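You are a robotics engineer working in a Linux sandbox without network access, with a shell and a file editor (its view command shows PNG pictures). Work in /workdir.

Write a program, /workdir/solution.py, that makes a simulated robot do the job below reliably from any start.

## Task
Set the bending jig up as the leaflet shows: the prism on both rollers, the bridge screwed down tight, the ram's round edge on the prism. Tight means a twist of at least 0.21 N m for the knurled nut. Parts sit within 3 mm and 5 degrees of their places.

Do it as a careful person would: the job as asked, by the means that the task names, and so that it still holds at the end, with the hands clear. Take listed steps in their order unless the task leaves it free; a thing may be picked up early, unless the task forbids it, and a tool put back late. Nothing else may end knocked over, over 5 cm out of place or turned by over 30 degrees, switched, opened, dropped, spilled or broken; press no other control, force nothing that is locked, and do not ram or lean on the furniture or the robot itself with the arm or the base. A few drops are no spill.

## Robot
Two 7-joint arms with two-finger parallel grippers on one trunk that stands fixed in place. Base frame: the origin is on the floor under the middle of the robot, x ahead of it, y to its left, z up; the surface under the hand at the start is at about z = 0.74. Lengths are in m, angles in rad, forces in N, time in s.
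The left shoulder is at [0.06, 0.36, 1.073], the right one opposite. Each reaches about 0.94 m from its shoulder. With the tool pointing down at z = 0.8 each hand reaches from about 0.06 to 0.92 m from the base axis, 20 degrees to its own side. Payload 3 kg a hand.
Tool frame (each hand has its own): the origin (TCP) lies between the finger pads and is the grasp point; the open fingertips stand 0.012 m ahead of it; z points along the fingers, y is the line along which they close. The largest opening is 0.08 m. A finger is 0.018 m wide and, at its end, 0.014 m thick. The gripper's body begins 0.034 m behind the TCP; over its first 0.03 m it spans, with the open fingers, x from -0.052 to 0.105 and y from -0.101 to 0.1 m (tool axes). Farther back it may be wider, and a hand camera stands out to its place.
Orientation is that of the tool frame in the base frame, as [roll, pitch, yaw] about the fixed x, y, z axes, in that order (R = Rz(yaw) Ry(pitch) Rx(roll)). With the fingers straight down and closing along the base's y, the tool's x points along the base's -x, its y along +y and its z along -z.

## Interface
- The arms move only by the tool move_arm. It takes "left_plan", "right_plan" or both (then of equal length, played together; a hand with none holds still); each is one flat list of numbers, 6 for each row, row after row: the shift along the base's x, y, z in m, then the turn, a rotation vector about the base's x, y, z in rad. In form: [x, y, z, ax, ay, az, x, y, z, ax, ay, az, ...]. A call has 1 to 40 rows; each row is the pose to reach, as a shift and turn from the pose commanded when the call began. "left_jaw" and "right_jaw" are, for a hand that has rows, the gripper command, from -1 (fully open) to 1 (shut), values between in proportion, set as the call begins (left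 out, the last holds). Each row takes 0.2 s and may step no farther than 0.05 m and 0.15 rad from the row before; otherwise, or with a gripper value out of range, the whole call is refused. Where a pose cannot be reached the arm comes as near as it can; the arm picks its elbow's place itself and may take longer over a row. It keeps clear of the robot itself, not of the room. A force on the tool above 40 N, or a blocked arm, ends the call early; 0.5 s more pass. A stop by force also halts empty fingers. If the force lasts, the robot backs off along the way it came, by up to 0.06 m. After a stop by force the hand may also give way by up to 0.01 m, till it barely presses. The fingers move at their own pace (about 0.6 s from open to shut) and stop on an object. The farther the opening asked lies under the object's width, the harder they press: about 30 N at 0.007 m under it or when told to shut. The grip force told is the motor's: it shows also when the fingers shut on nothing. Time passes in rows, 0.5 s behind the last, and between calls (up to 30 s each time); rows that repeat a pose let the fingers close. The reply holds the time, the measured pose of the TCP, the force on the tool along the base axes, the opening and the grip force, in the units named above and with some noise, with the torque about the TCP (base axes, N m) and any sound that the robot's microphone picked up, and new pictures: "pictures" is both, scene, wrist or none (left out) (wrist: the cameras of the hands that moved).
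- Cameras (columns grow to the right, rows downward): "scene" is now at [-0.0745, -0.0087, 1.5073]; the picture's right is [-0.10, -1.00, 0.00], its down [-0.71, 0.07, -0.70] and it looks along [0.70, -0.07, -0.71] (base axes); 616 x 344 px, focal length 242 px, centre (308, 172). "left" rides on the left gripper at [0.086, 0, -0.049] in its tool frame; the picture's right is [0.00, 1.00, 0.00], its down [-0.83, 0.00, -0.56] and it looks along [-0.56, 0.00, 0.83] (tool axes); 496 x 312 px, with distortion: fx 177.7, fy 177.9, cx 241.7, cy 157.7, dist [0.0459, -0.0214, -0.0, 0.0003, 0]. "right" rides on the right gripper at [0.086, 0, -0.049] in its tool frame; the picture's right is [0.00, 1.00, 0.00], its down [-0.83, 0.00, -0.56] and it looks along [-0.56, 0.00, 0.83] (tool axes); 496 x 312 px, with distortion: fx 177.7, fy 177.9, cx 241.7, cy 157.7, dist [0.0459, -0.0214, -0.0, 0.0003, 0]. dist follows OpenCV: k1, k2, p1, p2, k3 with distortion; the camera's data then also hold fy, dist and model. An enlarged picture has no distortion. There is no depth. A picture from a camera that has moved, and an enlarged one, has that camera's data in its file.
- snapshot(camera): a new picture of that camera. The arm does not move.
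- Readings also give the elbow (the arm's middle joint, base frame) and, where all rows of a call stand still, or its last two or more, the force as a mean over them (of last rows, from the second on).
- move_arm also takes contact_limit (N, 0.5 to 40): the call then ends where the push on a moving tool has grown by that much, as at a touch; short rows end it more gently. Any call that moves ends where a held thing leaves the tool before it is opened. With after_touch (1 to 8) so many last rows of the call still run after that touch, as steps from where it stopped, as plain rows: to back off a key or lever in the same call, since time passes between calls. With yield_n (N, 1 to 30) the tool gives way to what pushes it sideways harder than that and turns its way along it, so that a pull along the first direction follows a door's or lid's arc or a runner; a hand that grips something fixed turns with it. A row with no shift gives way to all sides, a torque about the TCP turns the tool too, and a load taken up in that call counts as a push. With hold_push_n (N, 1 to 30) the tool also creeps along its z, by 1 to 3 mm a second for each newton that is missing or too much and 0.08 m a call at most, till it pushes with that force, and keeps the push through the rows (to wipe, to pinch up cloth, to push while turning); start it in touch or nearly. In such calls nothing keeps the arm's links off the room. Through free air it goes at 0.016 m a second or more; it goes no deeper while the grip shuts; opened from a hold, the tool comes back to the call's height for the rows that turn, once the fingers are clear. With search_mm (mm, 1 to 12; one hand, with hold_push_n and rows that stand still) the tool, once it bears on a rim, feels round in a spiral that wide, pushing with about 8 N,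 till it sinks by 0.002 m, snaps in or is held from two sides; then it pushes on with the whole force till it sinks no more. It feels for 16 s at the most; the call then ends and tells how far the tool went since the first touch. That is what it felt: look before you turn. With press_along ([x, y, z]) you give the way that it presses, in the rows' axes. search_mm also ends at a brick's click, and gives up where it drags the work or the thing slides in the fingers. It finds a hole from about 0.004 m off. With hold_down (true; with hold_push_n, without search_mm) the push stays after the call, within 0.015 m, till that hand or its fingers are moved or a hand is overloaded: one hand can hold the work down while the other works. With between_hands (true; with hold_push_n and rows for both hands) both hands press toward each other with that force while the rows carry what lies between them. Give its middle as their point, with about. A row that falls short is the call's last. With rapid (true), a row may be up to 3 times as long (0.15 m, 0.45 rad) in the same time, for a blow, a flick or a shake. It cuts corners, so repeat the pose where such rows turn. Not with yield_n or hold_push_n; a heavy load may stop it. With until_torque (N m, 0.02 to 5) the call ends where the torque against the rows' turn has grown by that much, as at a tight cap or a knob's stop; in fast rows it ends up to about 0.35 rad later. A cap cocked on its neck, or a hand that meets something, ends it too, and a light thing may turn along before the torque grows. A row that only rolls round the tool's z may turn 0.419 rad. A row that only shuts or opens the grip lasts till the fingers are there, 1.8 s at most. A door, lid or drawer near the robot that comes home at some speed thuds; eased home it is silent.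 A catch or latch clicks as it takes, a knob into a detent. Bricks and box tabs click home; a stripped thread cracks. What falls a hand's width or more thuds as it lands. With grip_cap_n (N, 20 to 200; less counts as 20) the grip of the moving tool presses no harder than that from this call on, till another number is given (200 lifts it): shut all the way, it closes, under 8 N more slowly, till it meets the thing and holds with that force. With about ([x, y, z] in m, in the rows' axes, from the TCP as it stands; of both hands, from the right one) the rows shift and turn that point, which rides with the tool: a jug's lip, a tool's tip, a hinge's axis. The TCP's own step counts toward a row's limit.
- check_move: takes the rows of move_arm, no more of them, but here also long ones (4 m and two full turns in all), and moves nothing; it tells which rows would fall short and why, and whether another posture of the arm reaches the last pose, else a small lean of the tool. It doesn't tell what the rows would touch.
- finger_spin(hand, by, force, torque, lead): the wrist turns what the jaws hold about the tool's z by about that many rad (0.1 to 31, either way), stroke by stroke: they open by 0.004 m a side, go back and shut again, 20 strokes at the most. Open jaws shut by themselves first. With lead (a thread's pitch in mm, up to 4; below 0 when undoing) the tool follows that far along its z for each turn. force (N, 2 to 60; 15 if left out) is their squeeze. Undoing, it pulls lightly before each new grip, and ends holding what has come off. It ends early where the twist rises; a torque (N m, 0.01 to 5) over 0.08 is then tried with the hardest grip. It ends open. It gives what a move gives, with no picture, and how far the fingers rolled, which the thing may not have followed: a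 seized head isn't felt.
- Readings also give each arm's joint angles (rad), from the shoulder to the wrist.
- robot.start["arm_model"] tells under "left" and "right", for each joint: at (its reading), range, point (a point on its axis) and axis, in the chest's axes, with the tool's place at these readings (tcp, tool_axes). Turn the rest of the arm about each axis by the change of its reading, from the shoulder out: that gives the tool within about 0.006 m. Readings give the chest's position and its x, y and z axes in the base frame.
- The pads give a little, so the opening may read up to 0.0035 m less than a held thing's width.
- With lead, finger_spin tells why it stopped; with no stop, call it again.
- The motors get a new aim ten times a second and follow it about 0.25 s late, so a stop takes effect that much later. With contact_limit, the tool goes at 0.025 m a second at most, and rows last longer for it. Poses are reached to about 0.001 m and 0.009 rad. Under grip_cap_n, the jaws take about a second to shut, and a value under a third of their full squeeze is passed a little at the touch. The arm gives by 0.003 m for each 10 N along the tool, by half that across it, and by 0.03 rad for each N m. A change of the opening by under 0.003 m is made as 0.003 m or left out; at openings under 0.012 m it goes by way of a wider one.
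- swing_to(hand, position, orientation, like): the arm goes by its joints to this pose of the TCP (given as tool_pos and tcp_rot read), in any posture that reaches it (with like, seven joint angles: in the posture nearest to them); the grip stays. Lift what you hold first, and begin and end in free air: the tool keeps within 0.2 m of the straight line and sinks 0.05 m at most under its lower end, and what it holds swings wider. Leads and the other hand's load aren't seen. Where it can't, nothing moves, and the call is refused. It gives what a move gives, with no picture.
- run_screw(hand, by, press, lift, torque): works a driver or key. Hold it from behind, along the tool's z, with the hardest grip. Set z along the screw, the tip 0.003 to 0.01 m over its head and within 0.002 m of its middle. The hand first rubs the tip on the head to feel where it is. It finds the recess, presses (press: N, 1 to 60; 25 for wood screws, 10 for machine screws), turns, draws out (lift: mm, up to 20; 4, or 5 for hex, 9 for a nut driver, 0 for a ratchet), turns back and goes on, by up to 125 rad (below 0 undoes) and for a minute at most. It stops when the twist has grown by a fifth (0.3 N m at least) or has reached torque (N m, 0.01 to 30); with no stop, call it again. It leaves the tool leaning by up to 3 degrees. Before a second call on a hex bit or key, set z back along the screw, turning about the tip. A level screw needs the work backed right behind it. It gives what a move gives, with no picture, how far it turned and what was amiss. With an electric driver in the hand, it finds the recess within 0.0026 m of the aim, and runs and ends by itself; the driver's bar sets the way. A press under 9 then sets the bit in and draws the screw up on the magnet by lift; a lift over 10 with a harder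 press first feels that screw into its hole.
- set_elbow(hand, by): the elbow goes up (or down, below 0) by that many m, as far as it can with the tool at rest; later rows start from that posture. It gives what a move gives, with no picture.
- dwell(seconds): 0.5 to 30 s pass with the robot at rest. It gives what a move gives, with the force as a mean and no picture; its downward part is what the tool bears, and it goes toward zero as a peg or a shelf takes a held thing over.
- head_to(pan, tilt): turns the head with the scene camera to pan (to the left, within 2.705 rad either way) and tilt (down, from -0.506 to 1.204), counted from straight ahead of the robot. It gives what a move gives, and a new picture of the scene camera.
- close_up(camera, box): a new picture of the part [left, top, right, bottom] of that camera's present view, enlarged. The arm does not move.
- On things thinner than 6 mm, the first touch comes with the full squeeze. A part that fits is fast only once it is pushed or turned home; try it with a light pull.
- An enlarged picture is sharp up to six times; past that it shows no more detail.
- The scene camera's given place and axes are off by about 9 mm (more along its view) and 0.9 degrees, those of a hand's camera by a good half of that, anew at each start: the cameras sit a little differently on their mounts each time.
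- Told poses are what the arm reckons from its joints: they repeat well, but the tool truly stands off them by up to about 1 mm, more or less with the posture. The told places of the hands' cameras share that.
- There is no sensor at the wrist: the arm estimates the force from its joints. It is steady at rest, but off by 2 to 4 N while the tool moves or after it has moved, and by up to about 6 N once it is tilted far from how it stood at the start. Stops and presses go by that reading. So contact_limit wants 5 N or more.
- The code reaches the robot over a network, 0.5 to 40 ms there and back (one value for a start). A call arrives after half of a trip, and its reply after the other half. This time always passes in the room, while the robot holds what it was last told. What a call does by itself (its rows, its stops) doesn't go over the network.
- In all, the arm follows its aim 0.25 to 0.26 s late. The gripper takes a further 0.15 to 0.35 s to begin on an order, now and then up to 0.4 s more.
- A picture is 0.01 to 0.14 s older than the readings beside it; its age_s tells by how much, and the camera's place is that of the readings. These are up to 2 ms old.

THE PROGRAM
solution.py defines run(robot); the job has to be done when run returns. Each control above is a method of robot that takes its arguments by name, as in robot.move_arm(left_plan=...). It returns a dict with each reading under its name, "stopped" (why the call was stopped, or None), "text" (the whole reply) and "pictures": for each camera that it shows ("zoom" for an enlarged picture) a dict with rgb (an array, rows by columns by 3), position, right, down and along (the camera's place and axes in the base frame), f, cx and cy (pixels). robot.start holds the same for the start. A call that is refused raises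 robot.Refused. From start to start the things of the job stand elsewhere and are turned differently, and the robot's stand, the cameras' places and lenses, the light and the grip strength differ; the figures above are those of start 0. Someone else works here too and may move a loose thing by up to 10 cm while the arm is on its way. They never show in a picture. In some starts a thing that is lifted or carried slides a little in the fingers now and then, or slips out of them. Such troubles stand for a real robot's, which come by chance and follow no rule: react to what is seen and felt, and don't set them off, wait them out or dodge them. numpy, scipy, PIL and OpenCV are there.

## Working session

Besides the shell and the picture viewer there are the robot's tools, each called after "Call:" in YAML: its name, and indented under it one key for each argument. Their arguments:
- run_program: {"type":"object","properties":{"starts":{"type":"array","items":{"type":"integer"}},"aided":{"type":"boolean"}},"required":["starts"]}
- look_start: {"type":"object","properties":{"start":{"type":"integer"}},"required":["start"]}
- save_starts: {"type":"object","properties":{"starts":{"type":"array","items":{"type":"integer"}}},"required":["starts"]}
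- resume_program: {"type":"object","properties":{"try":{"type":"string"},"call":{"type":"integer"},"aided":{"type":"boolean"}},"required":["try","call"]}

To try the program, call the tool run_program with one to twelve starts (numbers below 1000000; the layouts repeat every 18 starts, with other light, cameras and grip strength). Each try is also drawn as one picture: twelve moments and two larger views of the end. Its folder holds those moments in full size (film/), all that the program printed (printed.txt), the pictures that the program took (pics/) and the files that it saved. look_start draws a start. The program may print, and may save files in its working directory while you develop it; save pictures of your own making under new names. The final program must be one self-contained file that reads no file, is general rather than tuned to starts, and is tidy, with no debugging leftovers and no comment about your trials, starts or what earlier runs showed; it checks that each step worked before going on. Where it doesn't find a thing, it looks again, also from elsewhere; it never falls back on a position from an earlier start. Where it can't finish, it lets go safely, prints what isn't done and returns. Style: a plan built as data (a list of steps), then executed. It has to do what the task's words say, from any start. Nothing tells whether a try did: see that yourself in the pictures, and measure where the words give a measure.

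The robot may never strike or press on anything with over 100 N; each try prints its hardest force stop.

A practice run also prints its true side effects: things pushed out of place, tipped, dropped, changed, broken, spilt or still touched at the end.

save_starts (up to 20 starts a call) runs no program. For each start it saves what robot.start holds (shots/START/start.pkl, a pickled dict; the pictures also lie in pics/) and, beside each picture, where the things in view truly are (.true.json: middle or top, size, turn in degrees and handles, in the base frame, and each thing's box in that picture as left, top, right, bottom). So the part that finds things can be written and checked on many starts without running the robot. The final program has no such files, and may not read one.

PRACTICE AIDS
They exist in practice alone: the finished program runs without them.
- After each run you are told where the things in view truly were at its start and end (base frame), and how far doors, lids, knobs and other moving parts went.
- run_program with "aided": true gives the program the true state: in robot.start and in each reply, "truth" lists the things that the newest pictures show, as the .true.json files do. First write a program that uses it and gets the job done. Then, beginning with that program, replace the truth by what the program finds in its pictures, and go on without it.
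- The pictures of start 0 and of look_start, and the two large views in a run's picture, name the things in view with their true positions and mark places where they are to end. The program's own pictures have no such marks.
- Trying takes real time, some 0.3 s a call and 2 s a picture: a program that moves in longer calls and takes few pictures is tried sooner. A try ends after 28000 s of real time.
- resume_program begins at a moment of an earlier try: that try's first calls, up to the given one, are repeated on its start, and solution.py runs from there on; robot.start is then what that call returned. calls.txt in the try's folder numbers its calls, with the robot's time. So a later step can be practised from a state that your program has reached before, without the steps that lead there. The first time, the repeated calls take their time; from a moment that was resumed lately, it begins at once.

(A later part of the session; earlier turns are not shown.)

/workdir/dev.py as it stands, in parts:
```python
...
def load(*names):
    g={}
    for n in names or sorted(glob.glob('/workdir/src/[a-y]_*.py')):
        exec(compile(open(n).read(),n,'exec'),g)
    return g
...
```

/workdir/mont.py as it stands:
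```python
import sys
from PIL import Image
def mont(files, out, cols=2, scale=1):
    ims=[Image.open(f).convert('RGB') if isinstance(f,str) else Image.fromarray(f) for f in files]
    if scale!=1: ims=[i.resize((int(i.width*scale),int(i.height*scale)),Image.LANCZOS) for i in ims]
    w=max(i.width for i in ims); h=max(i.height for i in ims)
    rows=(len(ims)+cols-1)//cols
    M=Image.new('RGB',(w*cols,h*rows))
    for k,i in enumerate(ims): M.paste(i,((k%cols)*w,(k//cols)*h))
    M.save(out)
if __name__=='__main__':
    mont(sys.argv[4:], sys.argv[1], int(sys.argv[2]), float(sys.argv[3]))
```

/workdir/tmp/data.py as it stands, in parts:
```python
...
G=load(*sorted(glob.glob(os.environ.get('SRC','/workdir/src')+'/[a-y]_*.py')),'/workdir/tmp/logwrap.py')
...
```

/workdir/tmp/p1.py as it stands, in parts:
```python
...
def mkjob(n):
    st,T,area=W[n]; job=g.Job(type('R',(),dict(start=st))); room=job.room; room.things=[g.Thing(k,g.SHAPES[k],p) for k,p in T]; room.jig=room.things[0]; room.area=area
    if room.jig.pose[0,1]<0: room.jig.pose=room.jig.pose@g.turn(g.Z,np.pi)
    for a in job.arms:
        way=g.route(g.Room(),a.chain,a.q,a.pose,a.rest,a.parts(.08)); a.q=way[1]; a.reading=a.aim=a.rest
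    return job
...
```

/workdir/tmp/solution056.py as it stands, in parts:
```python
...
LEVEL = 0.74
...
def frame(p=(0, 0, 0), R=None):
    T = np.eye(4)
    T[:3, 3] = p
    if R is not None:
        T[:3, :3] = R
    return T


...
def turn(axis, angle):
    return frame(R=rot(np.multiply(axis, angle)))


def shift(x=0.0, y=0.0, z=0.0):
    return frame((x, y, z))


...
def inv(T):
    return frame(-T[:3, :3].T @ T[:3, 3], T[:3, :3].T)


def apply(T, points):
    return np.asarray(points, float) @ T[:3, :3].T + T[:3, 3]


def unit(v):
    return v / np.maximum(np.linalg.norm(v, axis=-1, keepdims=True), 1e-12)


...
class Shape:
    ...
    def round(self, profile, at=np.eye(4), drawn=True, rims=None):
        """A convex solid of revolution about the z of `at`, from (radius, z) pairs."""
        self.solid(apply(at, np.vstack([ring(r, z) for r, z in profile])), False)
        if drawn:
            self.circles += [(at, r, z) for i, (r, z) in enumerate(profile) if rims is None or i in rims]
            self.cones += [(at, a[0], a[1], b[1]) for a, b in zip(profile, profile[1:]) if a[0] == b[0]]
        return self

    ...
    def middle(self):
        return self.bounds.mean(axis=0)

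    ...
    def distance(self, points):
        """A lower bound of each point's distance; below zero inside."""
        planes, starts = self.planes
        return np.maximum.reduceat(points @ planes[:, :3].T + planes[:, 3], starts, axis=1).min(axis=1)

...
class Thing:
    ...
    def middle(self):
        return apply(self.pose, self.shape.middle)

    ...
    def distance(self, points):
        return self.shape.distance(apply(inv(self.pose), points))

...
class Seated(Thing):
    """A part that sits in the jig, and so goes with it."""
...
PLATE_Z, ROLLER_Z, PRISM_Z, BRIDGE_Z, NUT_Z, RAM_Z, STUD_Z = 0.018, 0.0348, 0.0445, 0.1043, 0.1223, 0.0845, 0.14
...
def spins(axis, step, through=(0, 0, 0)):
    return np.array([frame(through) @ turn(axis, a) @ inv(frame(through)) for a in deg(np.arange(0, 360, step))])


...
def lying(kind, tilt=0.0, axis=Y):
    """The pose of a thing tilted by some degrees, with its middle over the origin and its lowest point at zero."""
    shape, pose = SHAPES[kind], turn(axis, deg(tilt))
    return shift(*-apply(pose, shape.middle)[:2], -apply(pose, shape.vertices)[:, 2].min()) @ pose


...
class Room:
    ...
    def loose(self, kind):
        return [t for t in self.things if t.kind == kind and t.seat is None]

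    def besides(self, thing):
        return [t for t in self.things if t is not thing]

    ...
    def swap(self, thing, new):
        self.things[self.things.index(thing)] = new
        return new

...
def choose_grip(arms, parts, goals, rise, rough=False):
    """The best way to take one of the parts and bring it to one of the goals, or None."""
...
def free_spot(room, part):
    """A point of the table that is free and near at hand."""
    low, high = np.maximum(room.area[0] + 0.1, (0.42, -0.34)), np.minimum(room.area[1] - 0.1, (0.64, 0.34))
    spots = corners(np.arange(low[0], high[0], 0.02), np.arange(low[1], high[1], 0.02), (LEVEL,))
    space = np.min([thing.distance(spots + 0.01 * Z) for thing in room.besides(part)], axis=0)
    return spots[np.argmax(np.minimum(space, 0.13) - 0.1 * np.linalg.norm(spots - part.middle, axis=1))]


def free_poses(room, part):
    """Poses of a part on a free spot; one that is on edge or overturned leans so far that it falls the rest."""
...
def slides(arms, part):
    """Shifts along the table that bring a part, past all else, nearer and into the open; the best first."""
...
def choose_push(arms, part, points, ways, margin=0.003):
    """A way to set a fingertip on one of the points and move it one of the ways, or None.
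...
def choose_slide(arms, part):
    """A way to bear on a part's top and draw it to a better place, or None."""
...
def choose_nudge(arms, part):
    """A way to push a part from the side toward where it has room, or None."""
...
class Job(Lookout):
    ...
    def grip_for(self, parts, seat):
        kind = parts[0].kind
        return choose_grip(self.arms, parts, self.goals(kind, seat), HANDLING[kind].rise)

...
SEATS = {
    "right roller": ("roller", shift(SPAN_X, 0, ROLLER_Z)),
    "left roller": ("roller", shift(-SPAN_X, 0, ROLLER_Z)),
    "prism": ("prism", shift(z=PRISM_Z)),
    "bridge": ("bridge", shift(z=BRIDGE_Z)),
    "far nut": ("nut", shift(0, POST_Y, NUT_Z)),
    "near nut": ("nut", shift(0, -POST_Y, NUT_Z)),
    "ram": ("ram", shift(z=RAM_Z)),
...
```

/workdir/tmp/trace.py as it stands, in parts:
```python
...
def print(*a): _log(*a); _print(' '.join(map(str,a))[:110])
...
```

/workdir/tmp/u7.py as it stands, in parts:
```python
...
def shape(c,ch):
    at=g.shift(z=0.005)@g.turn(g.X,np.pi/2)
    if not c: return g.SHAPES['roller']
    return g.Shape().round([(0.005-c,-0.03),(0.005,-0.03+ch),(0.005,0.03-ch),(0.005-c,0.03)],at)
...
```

View /workdir/runs/056_start201/film.png

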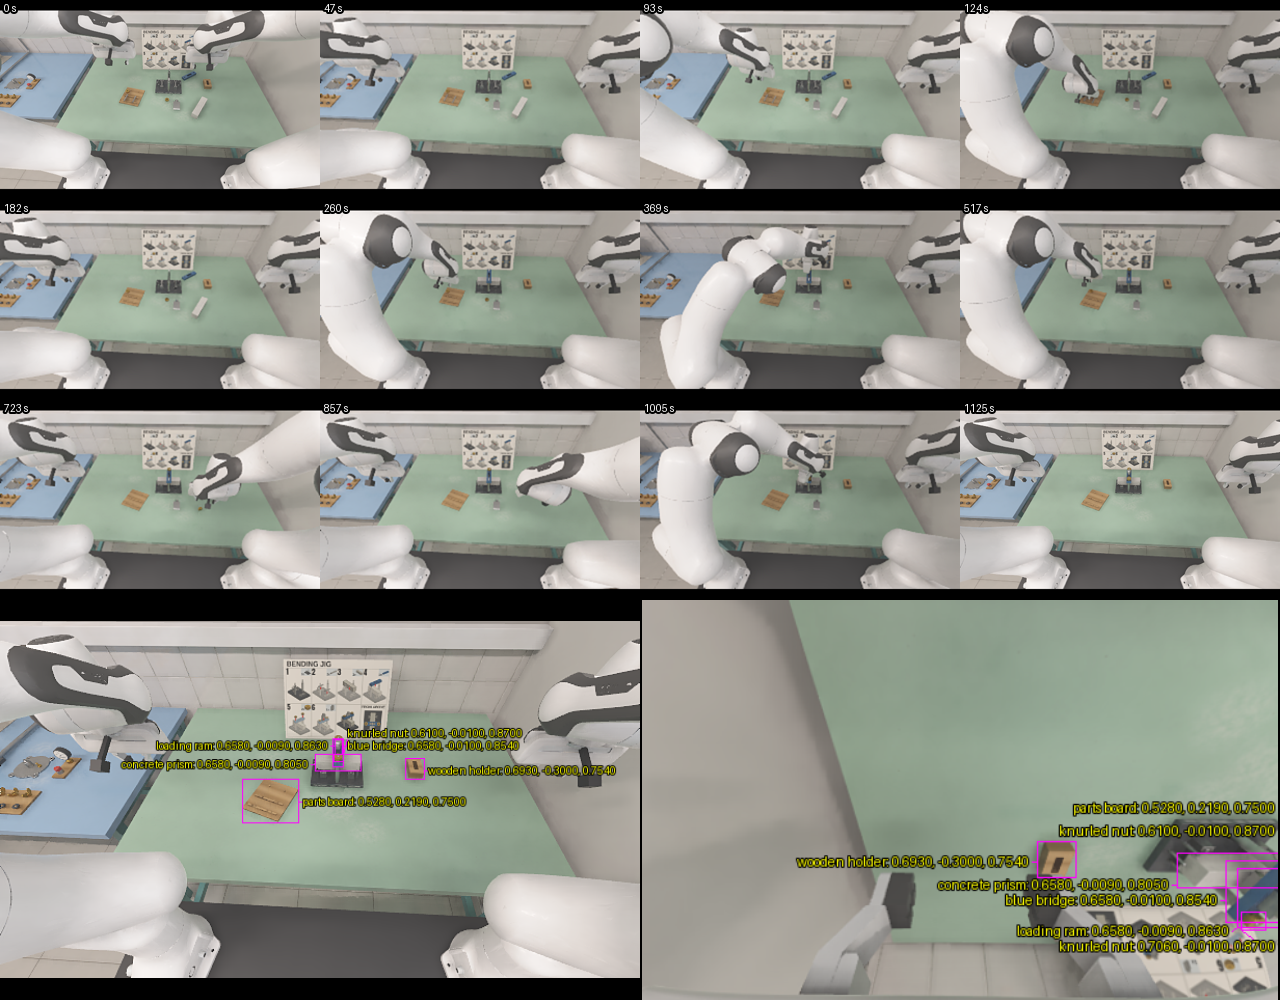

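```bash
cd /workdir; python3 - <<'E'
import json,glob,os
fs=sorted(glob.glob('runs/056_start201/pics/*.png'))
print(len(fs))
out=[]
for f in fs:
    j=f[:-4]+'.json'
    d=json.load(open(j)) if os.path.exists(j) else {}
    out.append(os.path.basename(f)[:-4]+':'+str([round(v,2) for v in d.get('position',[])]).replace(' ',''))
print(' '.join(out))
E
```

```text
181
000_left:[0.44,0.26,1.11] 000_right:[0.45,-0.19,1.08] 000_scene:[-0.08,0.0,1.5] 004_zoom:[-0.08,0.0,1.5] 007_left:[0.53,0.03,1.0] 008_zoom:[0.53,0.03,1.0] 010_left:[0.62,0.12,1.0] 011_zoom:[0.62,0.12,1.0] 014_left:[0.54,-0.1,1.0] 015_zoom:[0.54,-0.1,1.0] 019_right:[0.51,-0.06,1.0] 020_zoom:[0.51,-0.06,1.0] 023_right:[0.53,0.07,1.0] 024_zoom:[0.53,0.07,1.0] 026_right:[0.61,-0.16,1.0] 027_zoom:[0.61,-0.16,1.0] 030_zoom:[-0.08,0.0,1.5] 031_zoom:[-0.08,0.0,1.5] 032_zoom:[-0.08,0.0,1.5] 034_zoom:[-0.08,0.0,1.5] 036_zoom:[-0.08,0.0,1.5] 037_zoom:[-0.08,0.0,1.5] 039_zoom:[-0.08,0.0,1.5] 042_left:[0.44,0.3,0.89] 043_zoom:[0.44,0.3,0.89] 046_zoom:[0.44,0.3,0.82] 055_zoom:[-0.08,0.0,1.5] 056_zoom:[-0.08,0.0,1.5] 058_zoom:[-0.08,0.0,1.5] 059_zoom:[-0.08,0.0,1.5] 061_zoom:[-0.08,0.0,1.5] 062_zoom:[-0.08,0.0,1.5] 064_zoom:[-0.08,0.0,1.5] 066_left:[0.44,0.3,0.89] 067_zoom:[0.44,0.3,0.89] 071_zoom:[0.44,0.3,0.82] 075_zoom:[0.44,0.3,0.89] 078_left:[0.57,-0.06,0.86] 079_zoom:[0.57,-0.06,0.86] 081_zoom:[0.57,-0.06,0.85] 089_left:[0.57,-0.06,0.88] 090_zoom:[0.57,-0.06,0.88] 093_left:[0.43,0.24,0.89] 094_zoom:[0.43,0.24,0.89] 097_zoom:[0.43,0.24,0.82] 102_zoom:[0.43,0.24,0.89] 104_left:[0.57,0.04,0.86] 105_zoom:[0.57,0.04,0.86] 107_zoom:[0.57,0.04,0.85] 115_left:[0.57,0.04,0.89] 116_zoom:[0.57,0.04,0.89] 120_right:[0.42,-0.19,0.89] 121_zoom:[0.42,-0.19,0.89] 124_zoom:[0.42,-0.19,0.82] 129_zoom:[0.42,-0.19,0.89] 131_right:[0.66,-0.07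,0.89] 132_zoom:[0.66,-0.07,0.89] 135_zoom:[0.66,-0.07,0.88] 142_right:[0.66,-0.06,0.91] 143_zoom:[0.66,-0.06,0.91] 146_right:[0.73,-0.1,0.87] 147_zoom:[0.73,-0.1,0.87] 150_zoom:[0.73,-0.1,0.8] 154_zoom:[0.74,-0.1,0.87] 157_right:[0.57,-0.01,0.96] 158_zoom:[0.57,-0.01,0.96] 160_zoom:[0.57,-0.01,0.95] 168_right:[0.57,-0.01,0.96] 169_zoom:[0.57,-0.01,0.96] 172_left:[0.51,0.31,0.88] 173_zoom:[0.51,0.31,0.88] 177_zoom:[0.51,0.31,0.81] 181_zoom:[0.51,0.31,0.88] 187_zoom:[-0.08,0.0,1.5] 188_zoom:[-0.08,0.0,1.5] 189_zoom:[-0.08,0.0,1.5] 190_zoom:[-0.08,0.0,1.5] 192_zoom:[-0.08,0.0,1.5] 194_left:[0.47,0.06,0.87] 195_zoom:[0.47,0.06,0.87] 199_zoom:[0.47,0.06,0.8] 203_zoom:[0.47,0.06,0.87] 205_left:[0.63,0.03,0.96] 206_zoom:[0.63,0.03,0.96] 209_zoom:[0.63,0.03,0.95] 211_zoom:[0.63,0.03,0.95] 218_left:[0.63,0.03,0.98] 219_zoom:[0.63,0.03,0.98] 221_left:[0.63,0.03,0.96] 222_zoom:[0.63,0.03,0.96] 227_zoom:[0.69,-0.09,0.93] 234_zoom:[0.69,-0.09,0.93] 242_zoom:[0.69,-0.09,0.93] 249_zoom:[0.69,-0.09,0.93] 257_zoom:[0.69,-0.09,0.93] 264_zoom:[0.69,-0.09,0.93] 272_zoom:[0.69,-0.09,0.93] 279_zoom:[0.69,-0.09,0.93] 288_zoom:[0.69,-0.09,0.93] 296_zoom:[0.69,-0.09,0.93] 304_left:[0.63,0.03,0.97] 305_zoom:[0.63,0.03,0.97] 308_left:[0.52,0.36,0.94] 309_zoom:[0.52,0.36,0.94] 311_left:[0.5,0.23,0.94] 312_zoom:[0.5,0.23,0.94] 320_left:[0.53,0.27,0.88] 321_zoom:[0.53,0.27,0.88] 326_zoom:[-0.08,0.0,1.5] 327_zoom:[-0.08,0.0,1.5] 328_zoom:[-0.08,0.0,1.5] 329_zoom:[-0.08,0.0,1.5] 332_left:[0.5,0.34,0.94] 333_zoom:[0.5,0.34,0.94] 335_left:[0.48,0.22,0.94] 336_zoom:[0.48,0.22,0.94] 338_left:[0.51,0.25,0.88] 339_zoom:[0.51,0.25,0.88] 347_left:[0.52,0.24,0.87] 348_zoom:[0.52,0.24,0.87] 356_left:[0.51,0.23,0.88] 357_zoom:[0.51,0.23,0.88] 365_left:[0.53,0.13,0.87] 366_zoom:[0.53,0.13,0.87] 373_right:[0.51,0.15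,0.83] 374_zoom:[0.51,0.15,0.83] 377_zoom:[0.51,0.15,0.76] 381_zoom:[0.51,0.15,0.83] 389_right:[0.34,-0.2,0.94] 390_zoom:[0.34,-0.2,0.94] 392_right:[0.38,-0.31,0.94] 393_zoom:[0.38,-0.31,0.94] 397_left:[0.47,-0.22,0.92] 398_zoom:[0.47,-0.22,0.92] 401_zoom:[0.47,-0.22,0.85] 408_zoom:[-0.08,0.0,1.5] 409_zoom:[-0.08,0.0,1.5] 410_zoom:[-0.08,0.0,1.5] 411_zoom:[-0.08,0.0,1.5] 414_right:[0.35,-0.24,0.87] 415_zoom:[0.35,-0.24,0.87] 417_right:[0.35,-0.27,0.83] 418_zoom:[0.35,-0.27,0.83] 421_zoom:[0.35,-0.27,0.76] 425_zoom:[0.35,-0.27,0.83] 438_left:[0.45,-0.22,0.93] 439_zoom:[0.45,-0.22,0.93] 441_left:[0.45,-0.22,0.92] 442_zoom:[0.45,-0.22,0.92] 446_zoom:[0.45,-0.22,0.85] 450_zoom:[0.45,-0.22,0.92] 452_left:[0.52,0.04,0.89] 453_zoom:[0.52,0.04,0.89] 455_zoom:[0.52,0.04,0.88] 457_zoom:[0.52,0.04,0.88] 464_left:[0.52,0.04,0.92] 465_zoom:[0.52,0.04,0.92] 467_left:[0.54,0.03,0.96] 468_zoom:[0.54,0.03,0.96] 472_zoom:[0.57,-0.09,0.93] 480_zoom:[0.57,-0.08,0.93] 487_zoom:[0.57,-0.09,0.93] 494_zoom:[0.57,-0.09,0.93] 501_zoom:[0.57,-0.09,0.93] 508_zoom:[0.57,-0.09,0.93] 516_zoom:[0.57,-0.09,0.93] 523_zoom:[0.57,-0.08,0.93] 531_zoom:[0.57,-0.09,0.93] 539_zoom:[0.57,-0.08,0.93] 547_left:[0.54,0.03,0.97] 548_zoom:[0.54,0.03,0.97] 552_right:[0.6,-0.07,0.87] 553_zoom:[0.6,-0.07,0.87] 556_zoom:[0.59,-0.07,0.81] 560_zoom:[0.59,-0.07,0.88] 563_right:[0.66,-0.06,1.03] 564_zoom:[0.66,-0.06,1.03] 566_zoom:[0.66,-0.06,1.02] 568_zoom:[0.66,-0.06,1.02] 576_right:[0.66,-0.06,1.03] 577_zoom:[0.66,-0.06,1.03]
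```

```bash
cd /workdir; P=runs/056_start201/pics; python3 mont.py tmp/m.png 4 0.65 $P/172_left.png $P/308_left.png $P/309_zoom.png $P/311_left.png $P/320_left.png $P/321_zoom.png $P/332_left.png $P/338_left.png $P/339_zoom.png $P/347_left.png $P/356_left.png $P/365_left.png $P/373_right.png $P/389_right.png $P/397_left.png $P/414_right.png && echo ok
```

```text
ok
```

View /workdir/tmp/m.png

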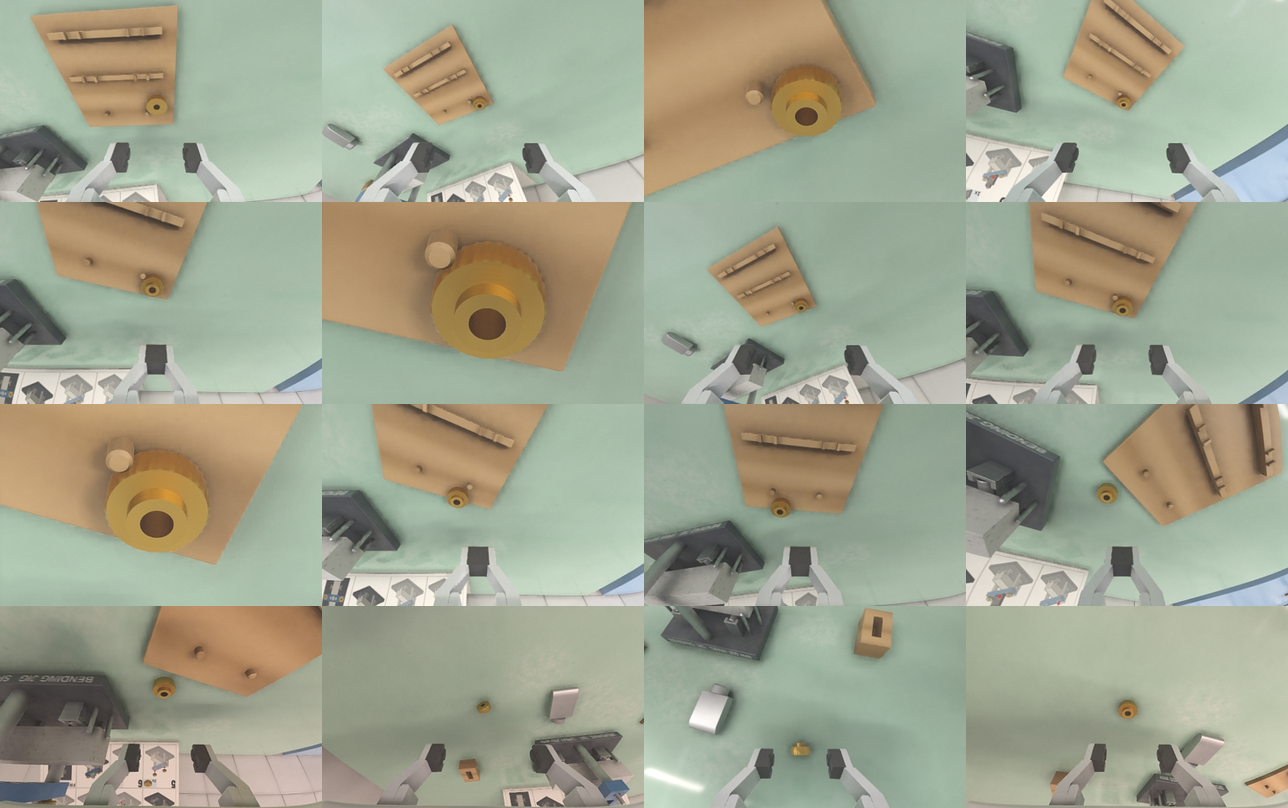

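```bash
cd /workdir; cat tmp/k2.py; cat tmp/p1.py | head -70; sed -n 1,178p src/b_models.py
```

```text
from p1 import *
globals().update({k:v for k,v in G.items() if not k.startswith('__') and k not in('run','print','pickle','time')})
P=[(34,-2,0),(-33,3,0),(30,0,0),(-23,2,0),(15,1,0),(-3,-9,0),(12,-12,25),(-76,4,25),(-91,6,0),(3,11,40),(-15,7,66),(-1,-30,80)]
for n in map(int,sys.argv[1:]):
    for seated in (0,1):
        out=[]
        for x,y,a in P:
            job=mkjob(n); room,arms=job.room,job.arms; rs=room.loose('roller'); p=rs[0]
            if seated: room.swap(rs[1],Seated('roller',room.jig,SEATS['right roller'][1]))
            p.pose=room.jig.pose@shift(x/1000,y/1000,PLATE_Z)@turn(Z,deg(a)); t0=time.time()
            seat=SEATS['left roller' if seated else 'right roller'][1]
            for name,f in (('direct',lambda:job.grip_for([p],seat)),('relay',lambda:choose_grip(arms,[p],free_poses(room,p),0.05,True)),('draw',lambda:choose_draw(arms,p)),('slide',lambda:choose_slide(arms,p)),('nudge',lambda:choose_nudge(arms,p)),('NONE',lambda:1)):
                c=f()
                if c: break
            if name=='draw': name+='%.0f'%(1000*np.linalg.norm((c.goal-p.pose)[:3,3]))
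            if name=='relay': name+='%.0f@%.0f'%(c.width*1000,1000*apply(inv(room.jig.pose),c.grasp[:3,3])[0])
            out.append('%d,%d %s %.0fs'%(x,a,name,time.time()-t0))
        print(n,seated,' | '.join(out),flush=True)
from data import *
import time
W=pickle.load(open('/workdir/tmp/worlds.pkl','rb'))
def mkjob(n):
    st,T,area=W[n]; job=g.Job(type('R',(),dict(start=st))); room=job.room; room.things=[g.Thing(k,g.SHAPES[k],p) for k,p in T]; room.jig=room.things[0]; room.area=area
    if room.jig.pose[0,1]<0: room.jig.pose=room.jig.pose@g.turn(g.Z,np.pi)
    for a in job.arms:
        way=g.route(g.Room(),a.chain,a.q,a.pose,a.rest,a.parts(.08)); a.q=way[1]; a.reading=a.aim=a.rest
    return job
def world(n): j=mkjob(n); return j.room,j.arms
def desc(T):
    y,l=g.yaw_and_lean(T); return '%.0f/%.0f'%(np.degrees(y),np.degrees(np.linalg.norm(l)))
def dry(job,full):
    room,arms=job.room,job.arms; out=[]
    def bring_out(p):
        c=g.choose_grip(arms,[p],g.free_poses(room,p),0.05,True) or g.choose_slide(arms,p)
        if c: out.append('%s %s %s %s>%s %s'%('RELAY' if c.width else 'SLIDE',p.kind,c.arm.hand[0],desc(c.grasp),desc(c.goal@c.pose),np.round((c.pose if c.width else c.goal-p.pose)[:3,3]*1000))); p.pose=c.goal
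        else: out.append('STUCK %s %s'%(p.kind,np.round(p.middle,3)))
        return bool(c)
    job.bring_out=bring_out; job.make_room(list(g.SEATS.values())); out.append('::')
    for kind,seat in g.SEATS.values():
        for _ in range(3):
            c=job.grip_for(room.loose(kind),seat)
            if c or not bring_out(room.loose(kind)[0]): break
        p=c.part if c else room.loose(kind)[0]
        if full or not c: out.append(kind[:3]+(' %s %s>%s'%(c.arm.hand[0],desc(c.grasp),desc(c.goal@c.pose)) if c else ' NONE'))
        room.swap(p,g.Seated(kind,room.jig,seat))
    return ' | '.join(out)
if __name__=='__main__':
  for n in [int(a) for a in sys.argv[1:]] or range(18):
    t0=time.time(); print(n,dry(mkjob(n),len(sys.argv)>1),'%.0fs'%(time.time()-t0),flush=True)


# ---------------------------------------------------------------- the things of the job
# Each lies in its own frame with z up from its underside. The jig's x runs along the prism, its y along the bridge.

POST_Y, SPAN_X, CHANNEL_Y = 0.048, 0.05, -0.035
PLATE_Z, ROLLER_Z, PRISM_Z, BRIDGE_Z, NUT_Z, RAM_Z, STUD_Z = 0.018, 0.0348, 0.0445, 0.1043, 0.1223, 0.0845, 0.14
CAMERA = frame((0.086, 0, -0.0485), rot(-0.5975 * Y) @ rot(np.pi / 2 * Z))


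def rectangle(x, y, z):
    return [(-x, -y, z), (x, -y, z), (x, y, z), (-x, y, z), (-x, -y, z)]


def jig_shape():
    s = Shape().box((-0.095, 0.095), (-0.065, 0.065), (0, 0.016))
    s.box((-0.093, 0.093), (-0.063, 0.063), (0.016, PLATE_Z), drawn=False)
    for k in (-1, 1):
        post, x = shift(y=k * POST_Y), k * SPAN_X
        s.round([(0.0089, PLATE_Z), (0.0089, BRIDGE_Z)], post, rims=[1])
        s.round([(0.005, BRIDGE_Z), (0.005, 0.1213)], post, rims=[0])
        s.round([(0.004, 0.1213), (0.004, 0.138), (0.003, STUD_Z)], post, rims=[2])
        s.box((x - 0.004, x + 0.004), (-0.024, 0.024), (PLATE_Z, 0.034))
        for j in (-1, 1):
            s.box((x - 0.011, x + 0.011), (j * 0.0308, j * 0.034), (PLATE_Z, 0.042))
            s.box((x - 0.011, x + 0.011), (j * 0.024, j * 0.0308), (PLATE_Z, 0.034))
            for i in (-1, 1):
                s.box((x + i * 0.0056, x + i * 0.011), (j * 0.024, j * 0.0308), (0.034, 0.042))
        for px, py in ((0.072, 0.024), (0.072, -0.024), (0.084, 0)):
            s.round([(0.003, PLATE_Z), (0.003, 0.0527), (0.0012, 0.0543)], shift(k * px, py), rims=[1])
    return s


def board_shape():
    s = Shape().box((-0.07, 0.07), (-0.075, 0.075), (0, 0.0078))
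    for y in (CHANNEL_Y - 0.022, CHANNEL_Y + 0.022):
        s.box((-0.055, 0.055), (y - 0.003, y + 0.003), (0.0078, 0.0157))
        for x in (-0.038, -0.022, 0.022, 0.038):
            s.box((x - 0.002, x + 0.002), (y - 0.003, y + 0.003), (0.0157, 0.02), drawn=False)
    for x in (-0.03, 0.03):
        s.round([(0.003, 0.0078), (0.003, 0.015)], shift(x, 0.045))
    return s


def roller_shape(sides=True):
    profile = [(0.0045, -0.03), (0.005, -0.0294), (0.005, 0.0294), (0.0045, 0.03)]
    s = Shape().round(profile, shift(z=0.005) @ turn(X, np.pi / 2))
    s.cones *= sides
    return s


def bridge_shape():
    s = Shape().box((-0.016, 0.016), (-0.063, 0.063), (0, 0.018))
    for z in (0, 0.018):
        s.polyline(rectangle(0.008, 0.0226, z)).circle(0.0054, z, shift(y=POST_Y)).circle(0.0054, z, shift(y=-POST_Y))
    return s


def ram_shape():
    nose = [(0.005 * np.cos(a), 0.005 - 0.005 * np.sin(a)) for a in np.linspace(0.2, np.pi / 2, 5)]
    side = [(k * x, z) for x, z in [(0.0068, 0.062), (0.0068, 0.012)] + nose for k in (-1, 1)]
    s = Shape().solid(np.array([(x, y, z) for x, z in side for y in (-0.0218, 0.0218)]))
    return s.round([(0.012, 0.062), (0.012, 0.0743), (0.009, 0.0773)])


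def nut_shape():
    s = Shape().round([(0.0138, 0.005), (0.0138, 0.015)]).round([(0.008, 0), (0.008, 0.005)], rims=[0])
    return s.circle(0.0042, 0.015).circle(0.0042, 0)


SHAPES = {
    "jig": jig_shape(),
    "board": board_shape(),
    "holder": Shape().box((-0.025, 0.025), (-0.04, 0.04), (0, 0.028)).polyline(rectangle(0.008, 0.023, 0.028)),
    "leaflet": Shape().solid(np.vstack([corners((-0.21, 0.21), (-0.094, 0.094), (0,)),
                                        corners((-0.21, 0.21), (0,), (0.265,))])),
    "roller": roller_shape(),
    "prism": Shape().box((-0.08, 0.08), (-0.02, 0.02), (0, 0.04)),
    "bridge": bridge_shape(),
    "nut": nut_shape(),
    "ram": ram_shape(),
}


def body_shape(side):
    """The gripper without its fingers, with the camera and the wrist's plug and lug, in the tool's frame."""
    s = Shape().solid(np.vstack([corners((-0.016, 0.016), (-0.095, 0.095), (-0.034,)),
                                 corners((-0.02, 0.02), (-0.101, 0.101), (-0.04, -0.1))]), False)
    s.box((-0.052, -0.028), (-0.016, 0.016), (-0.081, -0.044), False)
    s.solid(apply(CAMERA, corners((-0.015, 0.015), (-0.014, 0.014), (-0.028, 0.002))), False)
    s.solid(np.vstack([corners((0.025,), (-0.006, 0.006), (-0.104, -0.088)),
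                       corners((0.08,), (-0.006, 0.006), (-0.08, -0.064))]), False)
    s.round([(0.032, -0.11), (0.032, -0.09)], drawn=False).round([(0.045, -0.19), (0.045, -0.11)], drawn=False)
    for lug in (turn(Z, 0), turn(Z, -np.pi / 4)):
        s.solid(apply(lug, corners((-0.024, 0.024), (0, side * 0.097), (-0.145, -0.11))), False)
    return s.box((-0.015, 0.015), (0, -side * 0.104), (-0.128, -0.1), False)


@lru_cache(64)
def finger_shape(gap):
    """Both fingers at an opening; the lines are the dark pads' edges that the hand's camera sees."""
    s, g = Shape(), gap / 2
    for k in (-1, 1):
        inner, root, outer = k * (g + np.array([0.0005, 0.008, 0.0089]))
        s.box((-0.0088, 0.0088), (k * g, k * (g + 0.0142)), (-0.006, 0.012), False)
        s.solid(np.vstack([corners((-0.0088, 0.0088), (root, k * (g + 0.0142)), (-0.006,)),
                           corners((-0.0105, 0.0105), (k * (g + 0.01), k * (g + 0.026)), (-0.023, -0.034))]), False)
        s.polyline([(0.0088, inner, 0.0087), (0.0088, outer, 0.0087), (0.0088, outer, -0.006)])
        s.polyline([(x, y, -0.0061) for x, y in ((0.0088, inner), (0.0088, root), (-0.0088, root), (-0.0088, inner))])
    return s


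PALM = Shape().box((-0.016, 0.016), (-0.095, 0.095), (-0.05, -0.034), False)


class Handling(NamedTuple):
    """How a part is held and put in."""
    holds: list  # points between the pads, each with the line along which they close and the part's width there
    makeshifts: list  # more of them, only good for moving it on the table
    presses: list  # points over which fingertips may bear on it to slide it
    alike: list  # the turns that leave the part as it was
    back: float  # how far the tool's origin stays behind the point that is held
    entry: float  # how high over its seat it is clear of the jig
    release: float = 0.0  # how high over its seat it is let go
    press: float = 0.004  # how much farther the hand goes to feel it bear
    rest: float = 0.0  # how high over its seat it then stays

    @property
    def rise(self):
        return self.entry - self.release + 0.012


def spins(axis, step, through=(0, 0, 0)):
    return np.array([frame(through) @ turn(axis, a) @ inv(frame(through)) for a in deg(np.arange(0, 360, step))])


def products(first, second):
    return (np.asarray(first)[:, None] @ np.asarray(second)[None]).reshape(-1, 4, 4)


HANDLING = {
    "roller": Handling(holds=[((0, 0, 0.005), T[:3, 0], 0.01) for T in spins(Y, 10)[:18]],
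                       makeshifts=[((x, 0, 0.005), Y, 0.06) for x in (0, -0.006, 0.006)]
                       + [((0, y, 0.005), T[:3, 0], 0.01) for y in (-0.02, 0.02) for T in spins(Y, 20)[:9]],
                       presses=[(0, 0, 0.005)], alike=products(spins(Z, 180), spins(Y, 10, (0, 0, 0.005))),
                       back=0.0085, entry=0.013),
    "prism": Handling(holds=[((x, 0, 0.02), Y, 0.04) for x in (-0.031, 0.031)], makeshifts=[((0, 0, 0.02), Y, 0.04)],
                      presses=corners((0, -0.045, 0.045), (0,), (0.02,)), alike=spins(Z, 180),
                      back=0.008, entry=0.016),
    "bridge": Handling(holds=[((0, y, 0.009), X, 0.032) for y in (0, -0.012, 0.012)],
                       makeshifts=[((0, y, 0.009), X, 0.032) for y in (-0.03, 0.03)]
                       + [((x, 0, 0.009), Z, 0.018) for x in (-0.013, 0.013)],
                       presses=corners((0,), (-0.034, 0.034, -0.056, 0.056), (0.009,)), alike=spins(Z, 180),
                       back=0.007, entry=0.041),
    "nut": Handling(holds=[((0, 0, 0.01), T[:3, 0], 0.0276) for T in spins(Z, 15)[:12]], makeshifts=[],
                    presses=[(0, 0, 0.01)], alike=spins(Z, 15),
                    back=0.005, entry=0.0225, release=0.0082, rest=0.0075),
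    "ram": Handling(holds=[((0, 0, 0.0608), Y, 0.0436)],
                    makeshifts=[((0, 0, z), Y, 0.0436) for z in (0.025, 0.042)]
                    + [((0, y, 0.042), X, 0.0136) for y in (-0.013, 0.013)],
                    presses=corners((0,), (0, -0.01, 0.01), (0.033,)), alike=spins(Z, 180),
                    back=0.0035, entry=0.044, release=0.0035, press=0.0),
}


TURNS = {"nut": spins(Z, 1), "roller": products(spins(Z, 180), spins(Y, 1, (0, 0, 0.005)))}
THIN = {"bridge": Z, "ram": X}


def on_edge(part):
    """Whether a flat part stands on a narrow side."""
    return part.kind in THIN and abs(part.pose[2, :3] @ THIN[part.kind]) < 0.3


def aligned(kind, pose, like):
    """Of the poses in which a thing looks the same, the one that is turned least from another."""
    poses = pose @ TURNS.get(kind, spins(Z, 180))
    return poses[np.argmax((poses[:, :3, :3] * like[:3, :3]).sum(axis=(1, 2)))]
```

```bash
cd /workdir; sed -n 1,75p src/c_find.py; cat tmp/hack10.py tmp/hack3.py | head -90
```

```text
# ---------------------------------------------------------------- finding things

TINTS = {"table": (0, 0, -0.1), "grey": (0.135, 0.075, -0.1), "dark": (0.115, 0.1, -0.7),
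         "wood": (0.31, -0.18, -0.35), "brass": (0.28, -0.42, -0.4), "blue": (-0.1, 0.29, -0.5)}
COLOURS = {"jig": {"dark"}, "leaflet": set(TINTS) - {"table"}, "board": {"wood"}, "holder": {"wood"},
           "prism": {"grey"}, "bridge": {"blue"}, "nut": {"brass"}, "ram": {"grey", "dark"},
           "roller": {"grey", "dark"}, "fingers": {"grey", "dark"}}
ON_TABLE, LOOSE = (0.005, 0.005, 0, 0, 0, 0.15), (0.003, 0.003, 0.003, 0.25, 0.25, 0.25)
WIDE, MIDDLING = (0.004, 0.003, 0.002, 0.001, 0.0007), (0.003, 0.0015, 0.0007)
LEVELS = 0, 0.0078, 0.0158, PLATE_Z  # over the table: the board's floor, its ribs, and the jig's plate
CLOSE = (0.0025, 0.0015, 0.001, 0.0005, 0.0003)


def lying(kind, tilt=0.0, axis=Y):
    """The pose of a thing tilted by some degrees, with its middle over the origin and its lowest point at zero."""
    shape, pose = SHAPES[kind], turn(axis, deg(tilt))
    return shift(*-apply(pose, shape.middle)[:2], -apply(pose, shape.vertices)[:, 2].min()) @ pose


class Lie(NamedTuple):
    """A way in which a thing rests."""
    pose: np.ndarray
    yaws: list  # the turns about the vertical that look different
    doubt: float = 0.0  # what speaks against it
    spread: tuple = ON_TABLE


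HALF_ROUND, ALL_ROUND = deg(np.arange(0, 180, 7.5)), deg(np.arange(0, 360, 7.5))
LIES = {kind: [Lie(lying(kind), HALF_ROUND)] for kind in SHAPES}
LIES["leaflet"] = [Lie(lying("leaflet"), deg(np.arange(45, 136, 3)))]
LIES["board"] = [Lie(lying("board"), ALL_ROUND)]
LIES["bridge"] += [Lie(lying("bridge", 90), HALF_ROUND, 0.05)]
LIES["ram"] = [Lie(lying("ram", 84.4), ALL_ROUND), Lie(lying("ram", 90, X), ALL_ROUND, 0.12)]
LIES["nut"] = [Lie(lying("nut"), [0.0]), Lie(lying("nut", 180), [0.0], 0.03)]
LIES["nut"] += [Lie(lying("nut", 90), ALL_ROUND[::2], 0.03)]
LIES["nut"] += [Lie(lying("nut", tilt), ALL_ROUND[::2], 0.08, LOOSE) for tilt in (25, 50, 155)]


def around(point, reach):
    return np.array([point[:2] - reach, point[:2] + reach])


class Chart:
    """A view's colours laid out on a level plane."""

    def __init__(self, view, z, area, step):
        self.eye, self.z, self.low, self.step = view.pose[:3, 3], z, area[0], step
        x, y = np.meshgrid(*(np.arange(a, b, step) for a, b in area.T))
        self.points = np.dstack([x, y, np.full_like(x, z)])
        pixels = view.project(self.points)
        self.seen = view.inside(pixels, 1)
        off = (view.tints(pixels)[:, :, None] - np.array(list(TINTS.values()))) / (0.05, 0.05, 0.22)
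        likely = np.exp(-0.5 * np.minimum((off ** 2).sum(axis=-1), 100))
        self.shares = dict(zip(TINTS, np.moveaxis(likely / likely.sum(axis=-1, keepdims=True), -1, 0) * self.seen))

    def cover(self, thing, floor, ceiling, low, size):
        """The cells that a thing covers as seen from the eye, counting what of it lies between two heights."""
        mask = np.zeros(size, np.float32)
        for tips in thing.shape.tips:
            p = apply(thing.pose, tips)
            if p[:, 2].max() > floor:
                drop = self.eye[2] - np.clip(p[:, 2:], floor, min(ceiling, self.eye[2] - 0.005))
                flat = self.eye[:2] + (p[:, :2] - self.eye[:2]) * (self.eye[2] - self.z) / drop
                cells = np.clip((flat - low) / self.step, -3e4, 3e4)
                cv2.fillConvexPoly(mask, cv2.convexHull(np.int32(cells * 16)), 1, shift=4)
        return mask

    def template(self, thing, low, size):
        """Weights that give one for the thing's colour all within its silhouette and none on the rim round it."""
        bottom = thing.hull[:, 2].min()
        floor = thing.middle[2] if thing.kind in ("ram", "roller") else bottom
        inside = self.cover(thing, floor, bottom + 0.042 if thing.kind in ("jig", "leaflet") else np.inf, low, size)
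        rim = cv2.dilate(inside, np.ones((9, 9))) - inside

import os
RNG=np.random.default_rng(int.from_bytes(os.urandom(4),'little')); ST=dict(armed=False,count={})
_aim=Job.aim
def _aim2(self,arm,seat):
    key=len([t for t in self.room.things if t.seat is not None]); ST['key']=key
    ST['armed']=arm.load.kind in KINDS_ and not ST['count'].get(key)
    try: return _aim(self,arm,seat)
    finally: ST['armed']=False
Job.aim=_aim2
_move=Arm.move
def _move2(self,poses,gap=None,**o):
    if self.load is None or not ST['armed'] or len(poses)<4: return _move(self,poses,gap,**o)
    loc=np.array([apply(inv(self.room.jig.pose),T[:3,3]) for T in poses])
    ks=np.flatnonzero((abs(loc[:,0])<0.115)&(abs(loc[:,1])<0.09))
    if not len(ks): return _move(self,poses,gap,**o)
    w=np.array([0.004+np.linalg.norm((loc[k]-loc[max(k-1,0)])[:2]) for k in ks]); k=int(RNG.choice(ks,p=w/w.sum())); ST['armed']=False
    if k>1 and not _move(self,poses[:k-1],gap,**o): return False
    ST['count'][ST['key']]=1
    _move(self,poses[max(k-1,0):k+2],self.width+0.02); _move(self,[self.wanted],0)
    _log('   [%d t=0] STOP hack: the held thing left the tool'%SPY[0].n); _p('move False HACK',self.load.kind,'at',np.round(loc[k]*1000))
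    self.stop='hack drop'; return False
Arm.move=_move2
def print(*a):
    _log(*a); t=' '.join(map(str,a))
    if 'hack drop' not in t and t!=ST.get('last'): _print(t[:110])
    ST['last']=t

import os
RNG=np.random.default_rng(int.from_bytes(os.urandom(4),'little')); ST=dict(left=None,count={})
_take=Job.take
def _take2(self,grip):
    key=len([t for t in self.room.things if t.seat is not None]); n=ST['count'].get(key,0)
    ST['key']=key; ST['left']=RNG.uniform(0.04,0.33) if n<2 and ST.get('real') else None
    return _take(self,grip)
Job.take=_take2
_fetch=Job.fetch
def _fetch2(self,*a): ST['real']=True; return _fetch(self,*a)
Job.fetch=_fetch2
_move=Arm.move
def _move2(self,poses,gap=None,**o):
    if self.load is None or ST['left'] is None: return _move(self,poses,gap,**o)
    steps=np.cumsum([apart(a,b)[0] for a,b in zip([self.wanted]+poses,poses)])
    if steps[-1]<ST['left']: ST['left']-=steps[-1]; return _move(self,poses,gap,**o)
    k=int(np.searchsorted(steps,ST['left'])); ST['left']=None
    if np.linalg.norm((poses[k][:3,3]-self.room.jig.place)[:2])<0.075 or 'contact_limit' in o: return _move(self,poses,gap,**o)
    if k>1 and not _move(self,poses[:k-1],gap,**o): return False
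    ST['count'][ST['key']]=ST['count'].get(ST['key'],0)+1
    _move(self,poses[max(k-1,0):k+3],self.width+0.02); _move(self,[self.wanted],0)
    _log('   [%d t=0] STOP hack: the held thing left the tool'%SPY[0].n); _p('move False HACK',self.load.kind,'at',_ds(poses[k]))
    self.stop='hack drop'; return False
Arm.move=_move2
PLAN[:]=[s for s in PLAN if 'screw' not in s.name]
def print(*a):
    _log(*a); t=' '.join(map(str,a))
    if 'hack drop' not in t and t!=ST.get('last'): _print(t[:110])
    ST['last']=t
```

```bash
cd /workdir/tmp; cat > k3.py <<'E'
from p1 import *
globals().update({k:v for k,v in G.items() if not k.startswith('__') and k not in('run','print','pickle','time')})
import collections
rng=np.random.default_rng(int(sys.argv[1])); N=int(sys.argv[2]); tally=collections.Counter()
def same(room,p):
    lie=frame(np.r_[-p.middle[:2],-p.bottom])@p.pose
    return frame(free_spot(room,p))@spins(Z,15)@lie
for i in range(N):
    n=int(rng.integers(18)); job=mkjob(n); room,arms=job.room,job.arms
    for kind,seat in list(SEATS.values())[:5]: room.swap(room.loose(kind)[0],Seated(kind,room.jig,seat))
    p=room.loose('nut')[0]; where=['near','board','plate'][i%3]; tilt=[0,180,90][(i//3)%3]
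    for _ in range(500):
        if where=='near': c=apply(room.jig.pose,(rng.uniform(-.17,.17),rng.uniform(-.16,.08),0)); z=LEVEL
        if where=='board': c=apply(room.loose('board')[0].pose,(rng.uniform(-.06,.06),rng.uniform(-.065,.065),0)); z=LEVEL+.0078
        if where=='plate': c=apply(room.jig.pose,(rng.uniform(-.085,.085),rng.uniform(-.055,.055),0)); z=LEVEL+PLATE_Z
        p.pose=frame((c[0],c[1],z))@turn(Z,rng.uniform(0,6.3))@lying('nut',tilt)
        sk=apply(shift(z=.0008)@p.pose,p.shape.skin)
        if min(t.distance(sk).min() for t in room.besides(p))>0.0003: break
    seat=SEATS['near nut'][1]; t0=time.time()
    for name,f in (('direct',lambda:job.grip_for([p],seat)),('relay',lambda:choose_grip(arms,[p],free_poses(room,p),0.05,True)),('ASIS',lambda:choose_grip(arms,[p],same(room,p),0.05,True)),('slide',lambda:choose_slide(arms,p)),('nudge',lambda:choose_nudge(arms,p)),('NONE',lambda:1)):
        if f(): break
    tally[where,tilt,name]+=1
    if name in('NONE',) or time.time()-t0>15: print(n,where,tilt,np.round(1000*apply(inv(room.jig.pose),p.middle)),name,'%.0fs'%(time.time()-t0),flush=True)
for k in sorted(tally): print(k,tally[k])
E
export OMP_NUM_THREADS=1; (timeout 500 python3 k3.py 1 54 > o1.txt 2>&1 &  timeout 500 python3 k3.py 2 54 > o2.txt 2>&1; wait); cat o1.txt o2.txt
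```

```text
15 plate 0 [  6. -19.  25.] NONE 15s
13 plate 180 [ 16. -26.  26.] NONE 11s
16 plate 0 [-27.   5.  25.] NONE 15s
5 plate 180 [-22. -43.  26.] NONE 10s
6 plate 0 [-33.  55.  25.] NONE 5s
11 plate 180 [ -9. -14.  26.] NONE 12s
1 plate 90 [ 19. -51.  32.] NONE 6s
2 plate 0 [59. 48. 25.] NONE 19s
3 plate 180 [-23. -49.  26.] NONE 14s
2 plate 90 [ 22. -33.  32.] NONE 6s
5 plate 0 [ 19. -27.  25.] NONE 13s
17 plate 180 [  7. -11.  26.] NONE 14s
('board', 0, 'direct') 6
('board', 90, 'ASIS') 1
('board', 90, 'direct') 1
('board', 90, 'relay') 4
('board', 180, 'ASIS') 5
('board', 180, 'relay') 1
('near', 0, 'direct') 6
('near', 90, 'ASIS') 1
('near', 90, 'direct') 2
('near', 90, 'relay') 1
('near', 90, 'slide') 2
('near', 180, 'relay') 6
('plate', 0, 'NONE') 5
('plate', 0, 'direct') 1
('plate', 90, 'ASIS') 1
('plate', 90, 'NONE') 2
('plate', 90, 'slide') 3
('plate', 180, 'NONE') 5
('plate', 180, 'slide') 1
0 plate 0 [-26.   1.  25.] NONE 10s
8 plate 180 [ 3. 10. 26.] NONE 9s
17 plate 180 [29. 44. 26.] NONE 13s
10 plate 180 [-13. -23.  26.] NONE 13s
11 plate 180 [ 40. -49.  26.] slide 16s
3 plate 0 [  8. -21.  25.] NONE 19s
14 plate 180 [-23.  43.  26.] NONE 8s
4 plate 0 [  4. -19.  25.] NONE 19s
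5 board 180 [-195.    9.   15.] NONE 6s
('board', 0, 'direct') 6
('board', 90, 'ASIS') 2
('board', 90, 'direct') 3
('board', 90, 'nudge') 1
('board', 180, 'ASIS') 5
('board', 180, 'NONE') 1
('near', 0, 'direct') 6
('near', 90, 'ASIS') 2
('near', 90, 'direct') 1
('near', 90, 'relay') 1
('near', 90, 'slide') 2
('near', 180, 'relay') 6
('plate', 0, 'NONE') 3
('plate', 0, 'direct') 2
('plate', 0, 'slide') 1
('plate', 90, 'slide') 6
('plate', 180, 'NONE') 4
('plate', 180, 'slide') 2
```

```bash
cd /workdir/tmp; cat > k4.py <<'E'
from p1 import *
globals().update({k:v for k,v in G.items() if not k.startswith('__') and k not in('run','print','pickle','time')})
import collections
rng=np.random.default_rng(int(sys.argv[1])); N=int(sys.argv[2]); tally=collections.Counter()
def same(room,p):
    lie=frame(np.r_[-p.middle[:2],-p.bottom])@p.pose
    return frame(free_spot(room,p))@spins(Z,15)@lie
def tight(arms,p,offs,margin):
    skin=apply(p.pose,p.shape.skin); top=skin[:,2].max()+.002; ways=slides(arms,p)
    if not ways: return None
    tops=[np.r_[(p.middle+o*unit(ways[0]))[:2],top] for o in offs]
    return choose_push(arms,p,tops,ways,margin)
for i in range(N):
    n=int(rng.integers(18)); job=mkjob(n); room,arms=job.room,job.arms
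    for kind,seat in list(SEATS.values())[:5]: room.swap(room.loose(kind)[0],Seated(kind,room.jig,seat))
    p=room.loose('nut')[0]; tilt=[0,180,90][i%3]
    for _ in range(500):
        c=apply(room.jig.pose,(rng.uniform(-.085,.085),rng.choice([-1,1])*rng.uniform(.03,.06),0)); z=LEVEL+PLATE_Z
        p.pose=frame((c[0],c[1],z))@turn(Z,rng.uniform(0,6.3))@lying('nut',tilt)
        sk=apply(shift(z=.0008)@p.pose,p.shape.skin)
        if min(t.distance(sk).min() for t in room.besides(p))>0.0003: break
    seat=SEATS['near nut'][1]; t0=time.time()
    for name,f in (('direct',lambda:job.grip_for([p],seat)),('relay',lambda:choose_grip(arms,[p],free_poses(room,p),0.05,True)),('ASIS',lambda:choose_grip(arms,[p],same(room,p),0.05,True)),('slide',lambda:choose_slide(arms,p)),('nudge',lambda:choose_nudge(arms,p)),('tight',lambda:tight(arms,p,[0],.001)),('tightoff',lambda:tight(arms,p,[.006,.01],.001)),('NONE',lambda:1)):
        if f(): break
    tally[name]+=1
    print(n,tilt,np.round(1000*apply(inv(room.jig.pose),p.middle)),name,len(slides(arms,p)),'%.0fs'%(time.time()-t0),flush=True)
print(tally)
E
export OMP_NUM_THREADS=1; (timeout 400 python3 k4.py 1 20 > o1.txt 2>&1 &  timeout 400 python3 k4.py 2 20 > o2.txt 2>&1; wait); cat o1.txt o2.txt
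```

```text
8 0 [-32.  55.  25.] slide 48 10s
7 180 [-29. -54.  26.] slide 148 14s
2 90 [82. 59. 32.] direct 115 1s
5 0 [-60.  55.  25.] slide 59 6s
13 180 [-52.  54.  26.] slide 165 11s
8 90 [ 60. -56.  32.] slide 189 5s
5 0 [24. 54. 25.] NONE 52 6s
16 180 [ 56. -57.  26.] relay 188 4s
4 90 [-31.  51.  32.] slide 79 5s
10 0 [-84. -38.  25.] direct 221 2s
10 180 [ 23. -41.  26.] NONE 51 18s
9 90 [ 84. -37.  32.] slide 229 5s
5 0 [-41. -53.  25.] slide 165 16s
13 180 [-23.  43.  26.] NONE 65 15s
2 90 [-32.  59.  32.] tight 35 6s
10 0 [-35. -55.  25.] slide 168 18s
17 180 [58. 59. 26.] slide 119 10s
7 90 [44. 49. 32.] slide 91 5s
6 0 [-20.  31.  25.] NONE 5 8s
9 180 [80. 52. 26.] slide 139 8s
Counter({'slide': 12, 'NONE': 4, 'direct': 2, 'relay': 1, 'tight': 1})
15 0 [-34. -54.  25.] slide 167 17s
6 180 [-67.  57.  26.] slide 62 4s
3 90 [ 67. -55.  32.] direct 209 1s
11 0 [81. 48. 25.] direct 169 1s
14 180 [ 18. -31.  26.] NONE 17 13s
2 90 [-46.  51.  32.] slide 71 13s
1 0 [-35. -58.  25.] slide 184 21s
1 180 [-66.  59.  26.] slide 107 7s
1 90 [-36. -57.  32.] slide 197 5s
5 0 [-74.  44.  25.] slide 74 7s
3 180 [69. 54. 26.] relay 152 3s
15 90 [-16.  59.  32.] NONE 41 6s
0 0 [-78.  56.  25.] slide 99 8s
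2 180 [-67.  57.  26.] slide 82 9s
0 90 [-65. -59.  32.] ASIS 230 2s
11 0 [ 24. -41.  25.] NONE 68 23s
11 180 [ 36. -59.  26.] slide 197 14s
13 90 [ 77. -35.  32.] slide 184 7s
14 0 [ 56. -59.  25.] direct 216 1s
12 180 [39. 57. 26.] slide 78 7s
Counter({'slide': 12, 'direct': 3, 'NONE': 3, 'relay': 1, 'ASIS': 1})
```

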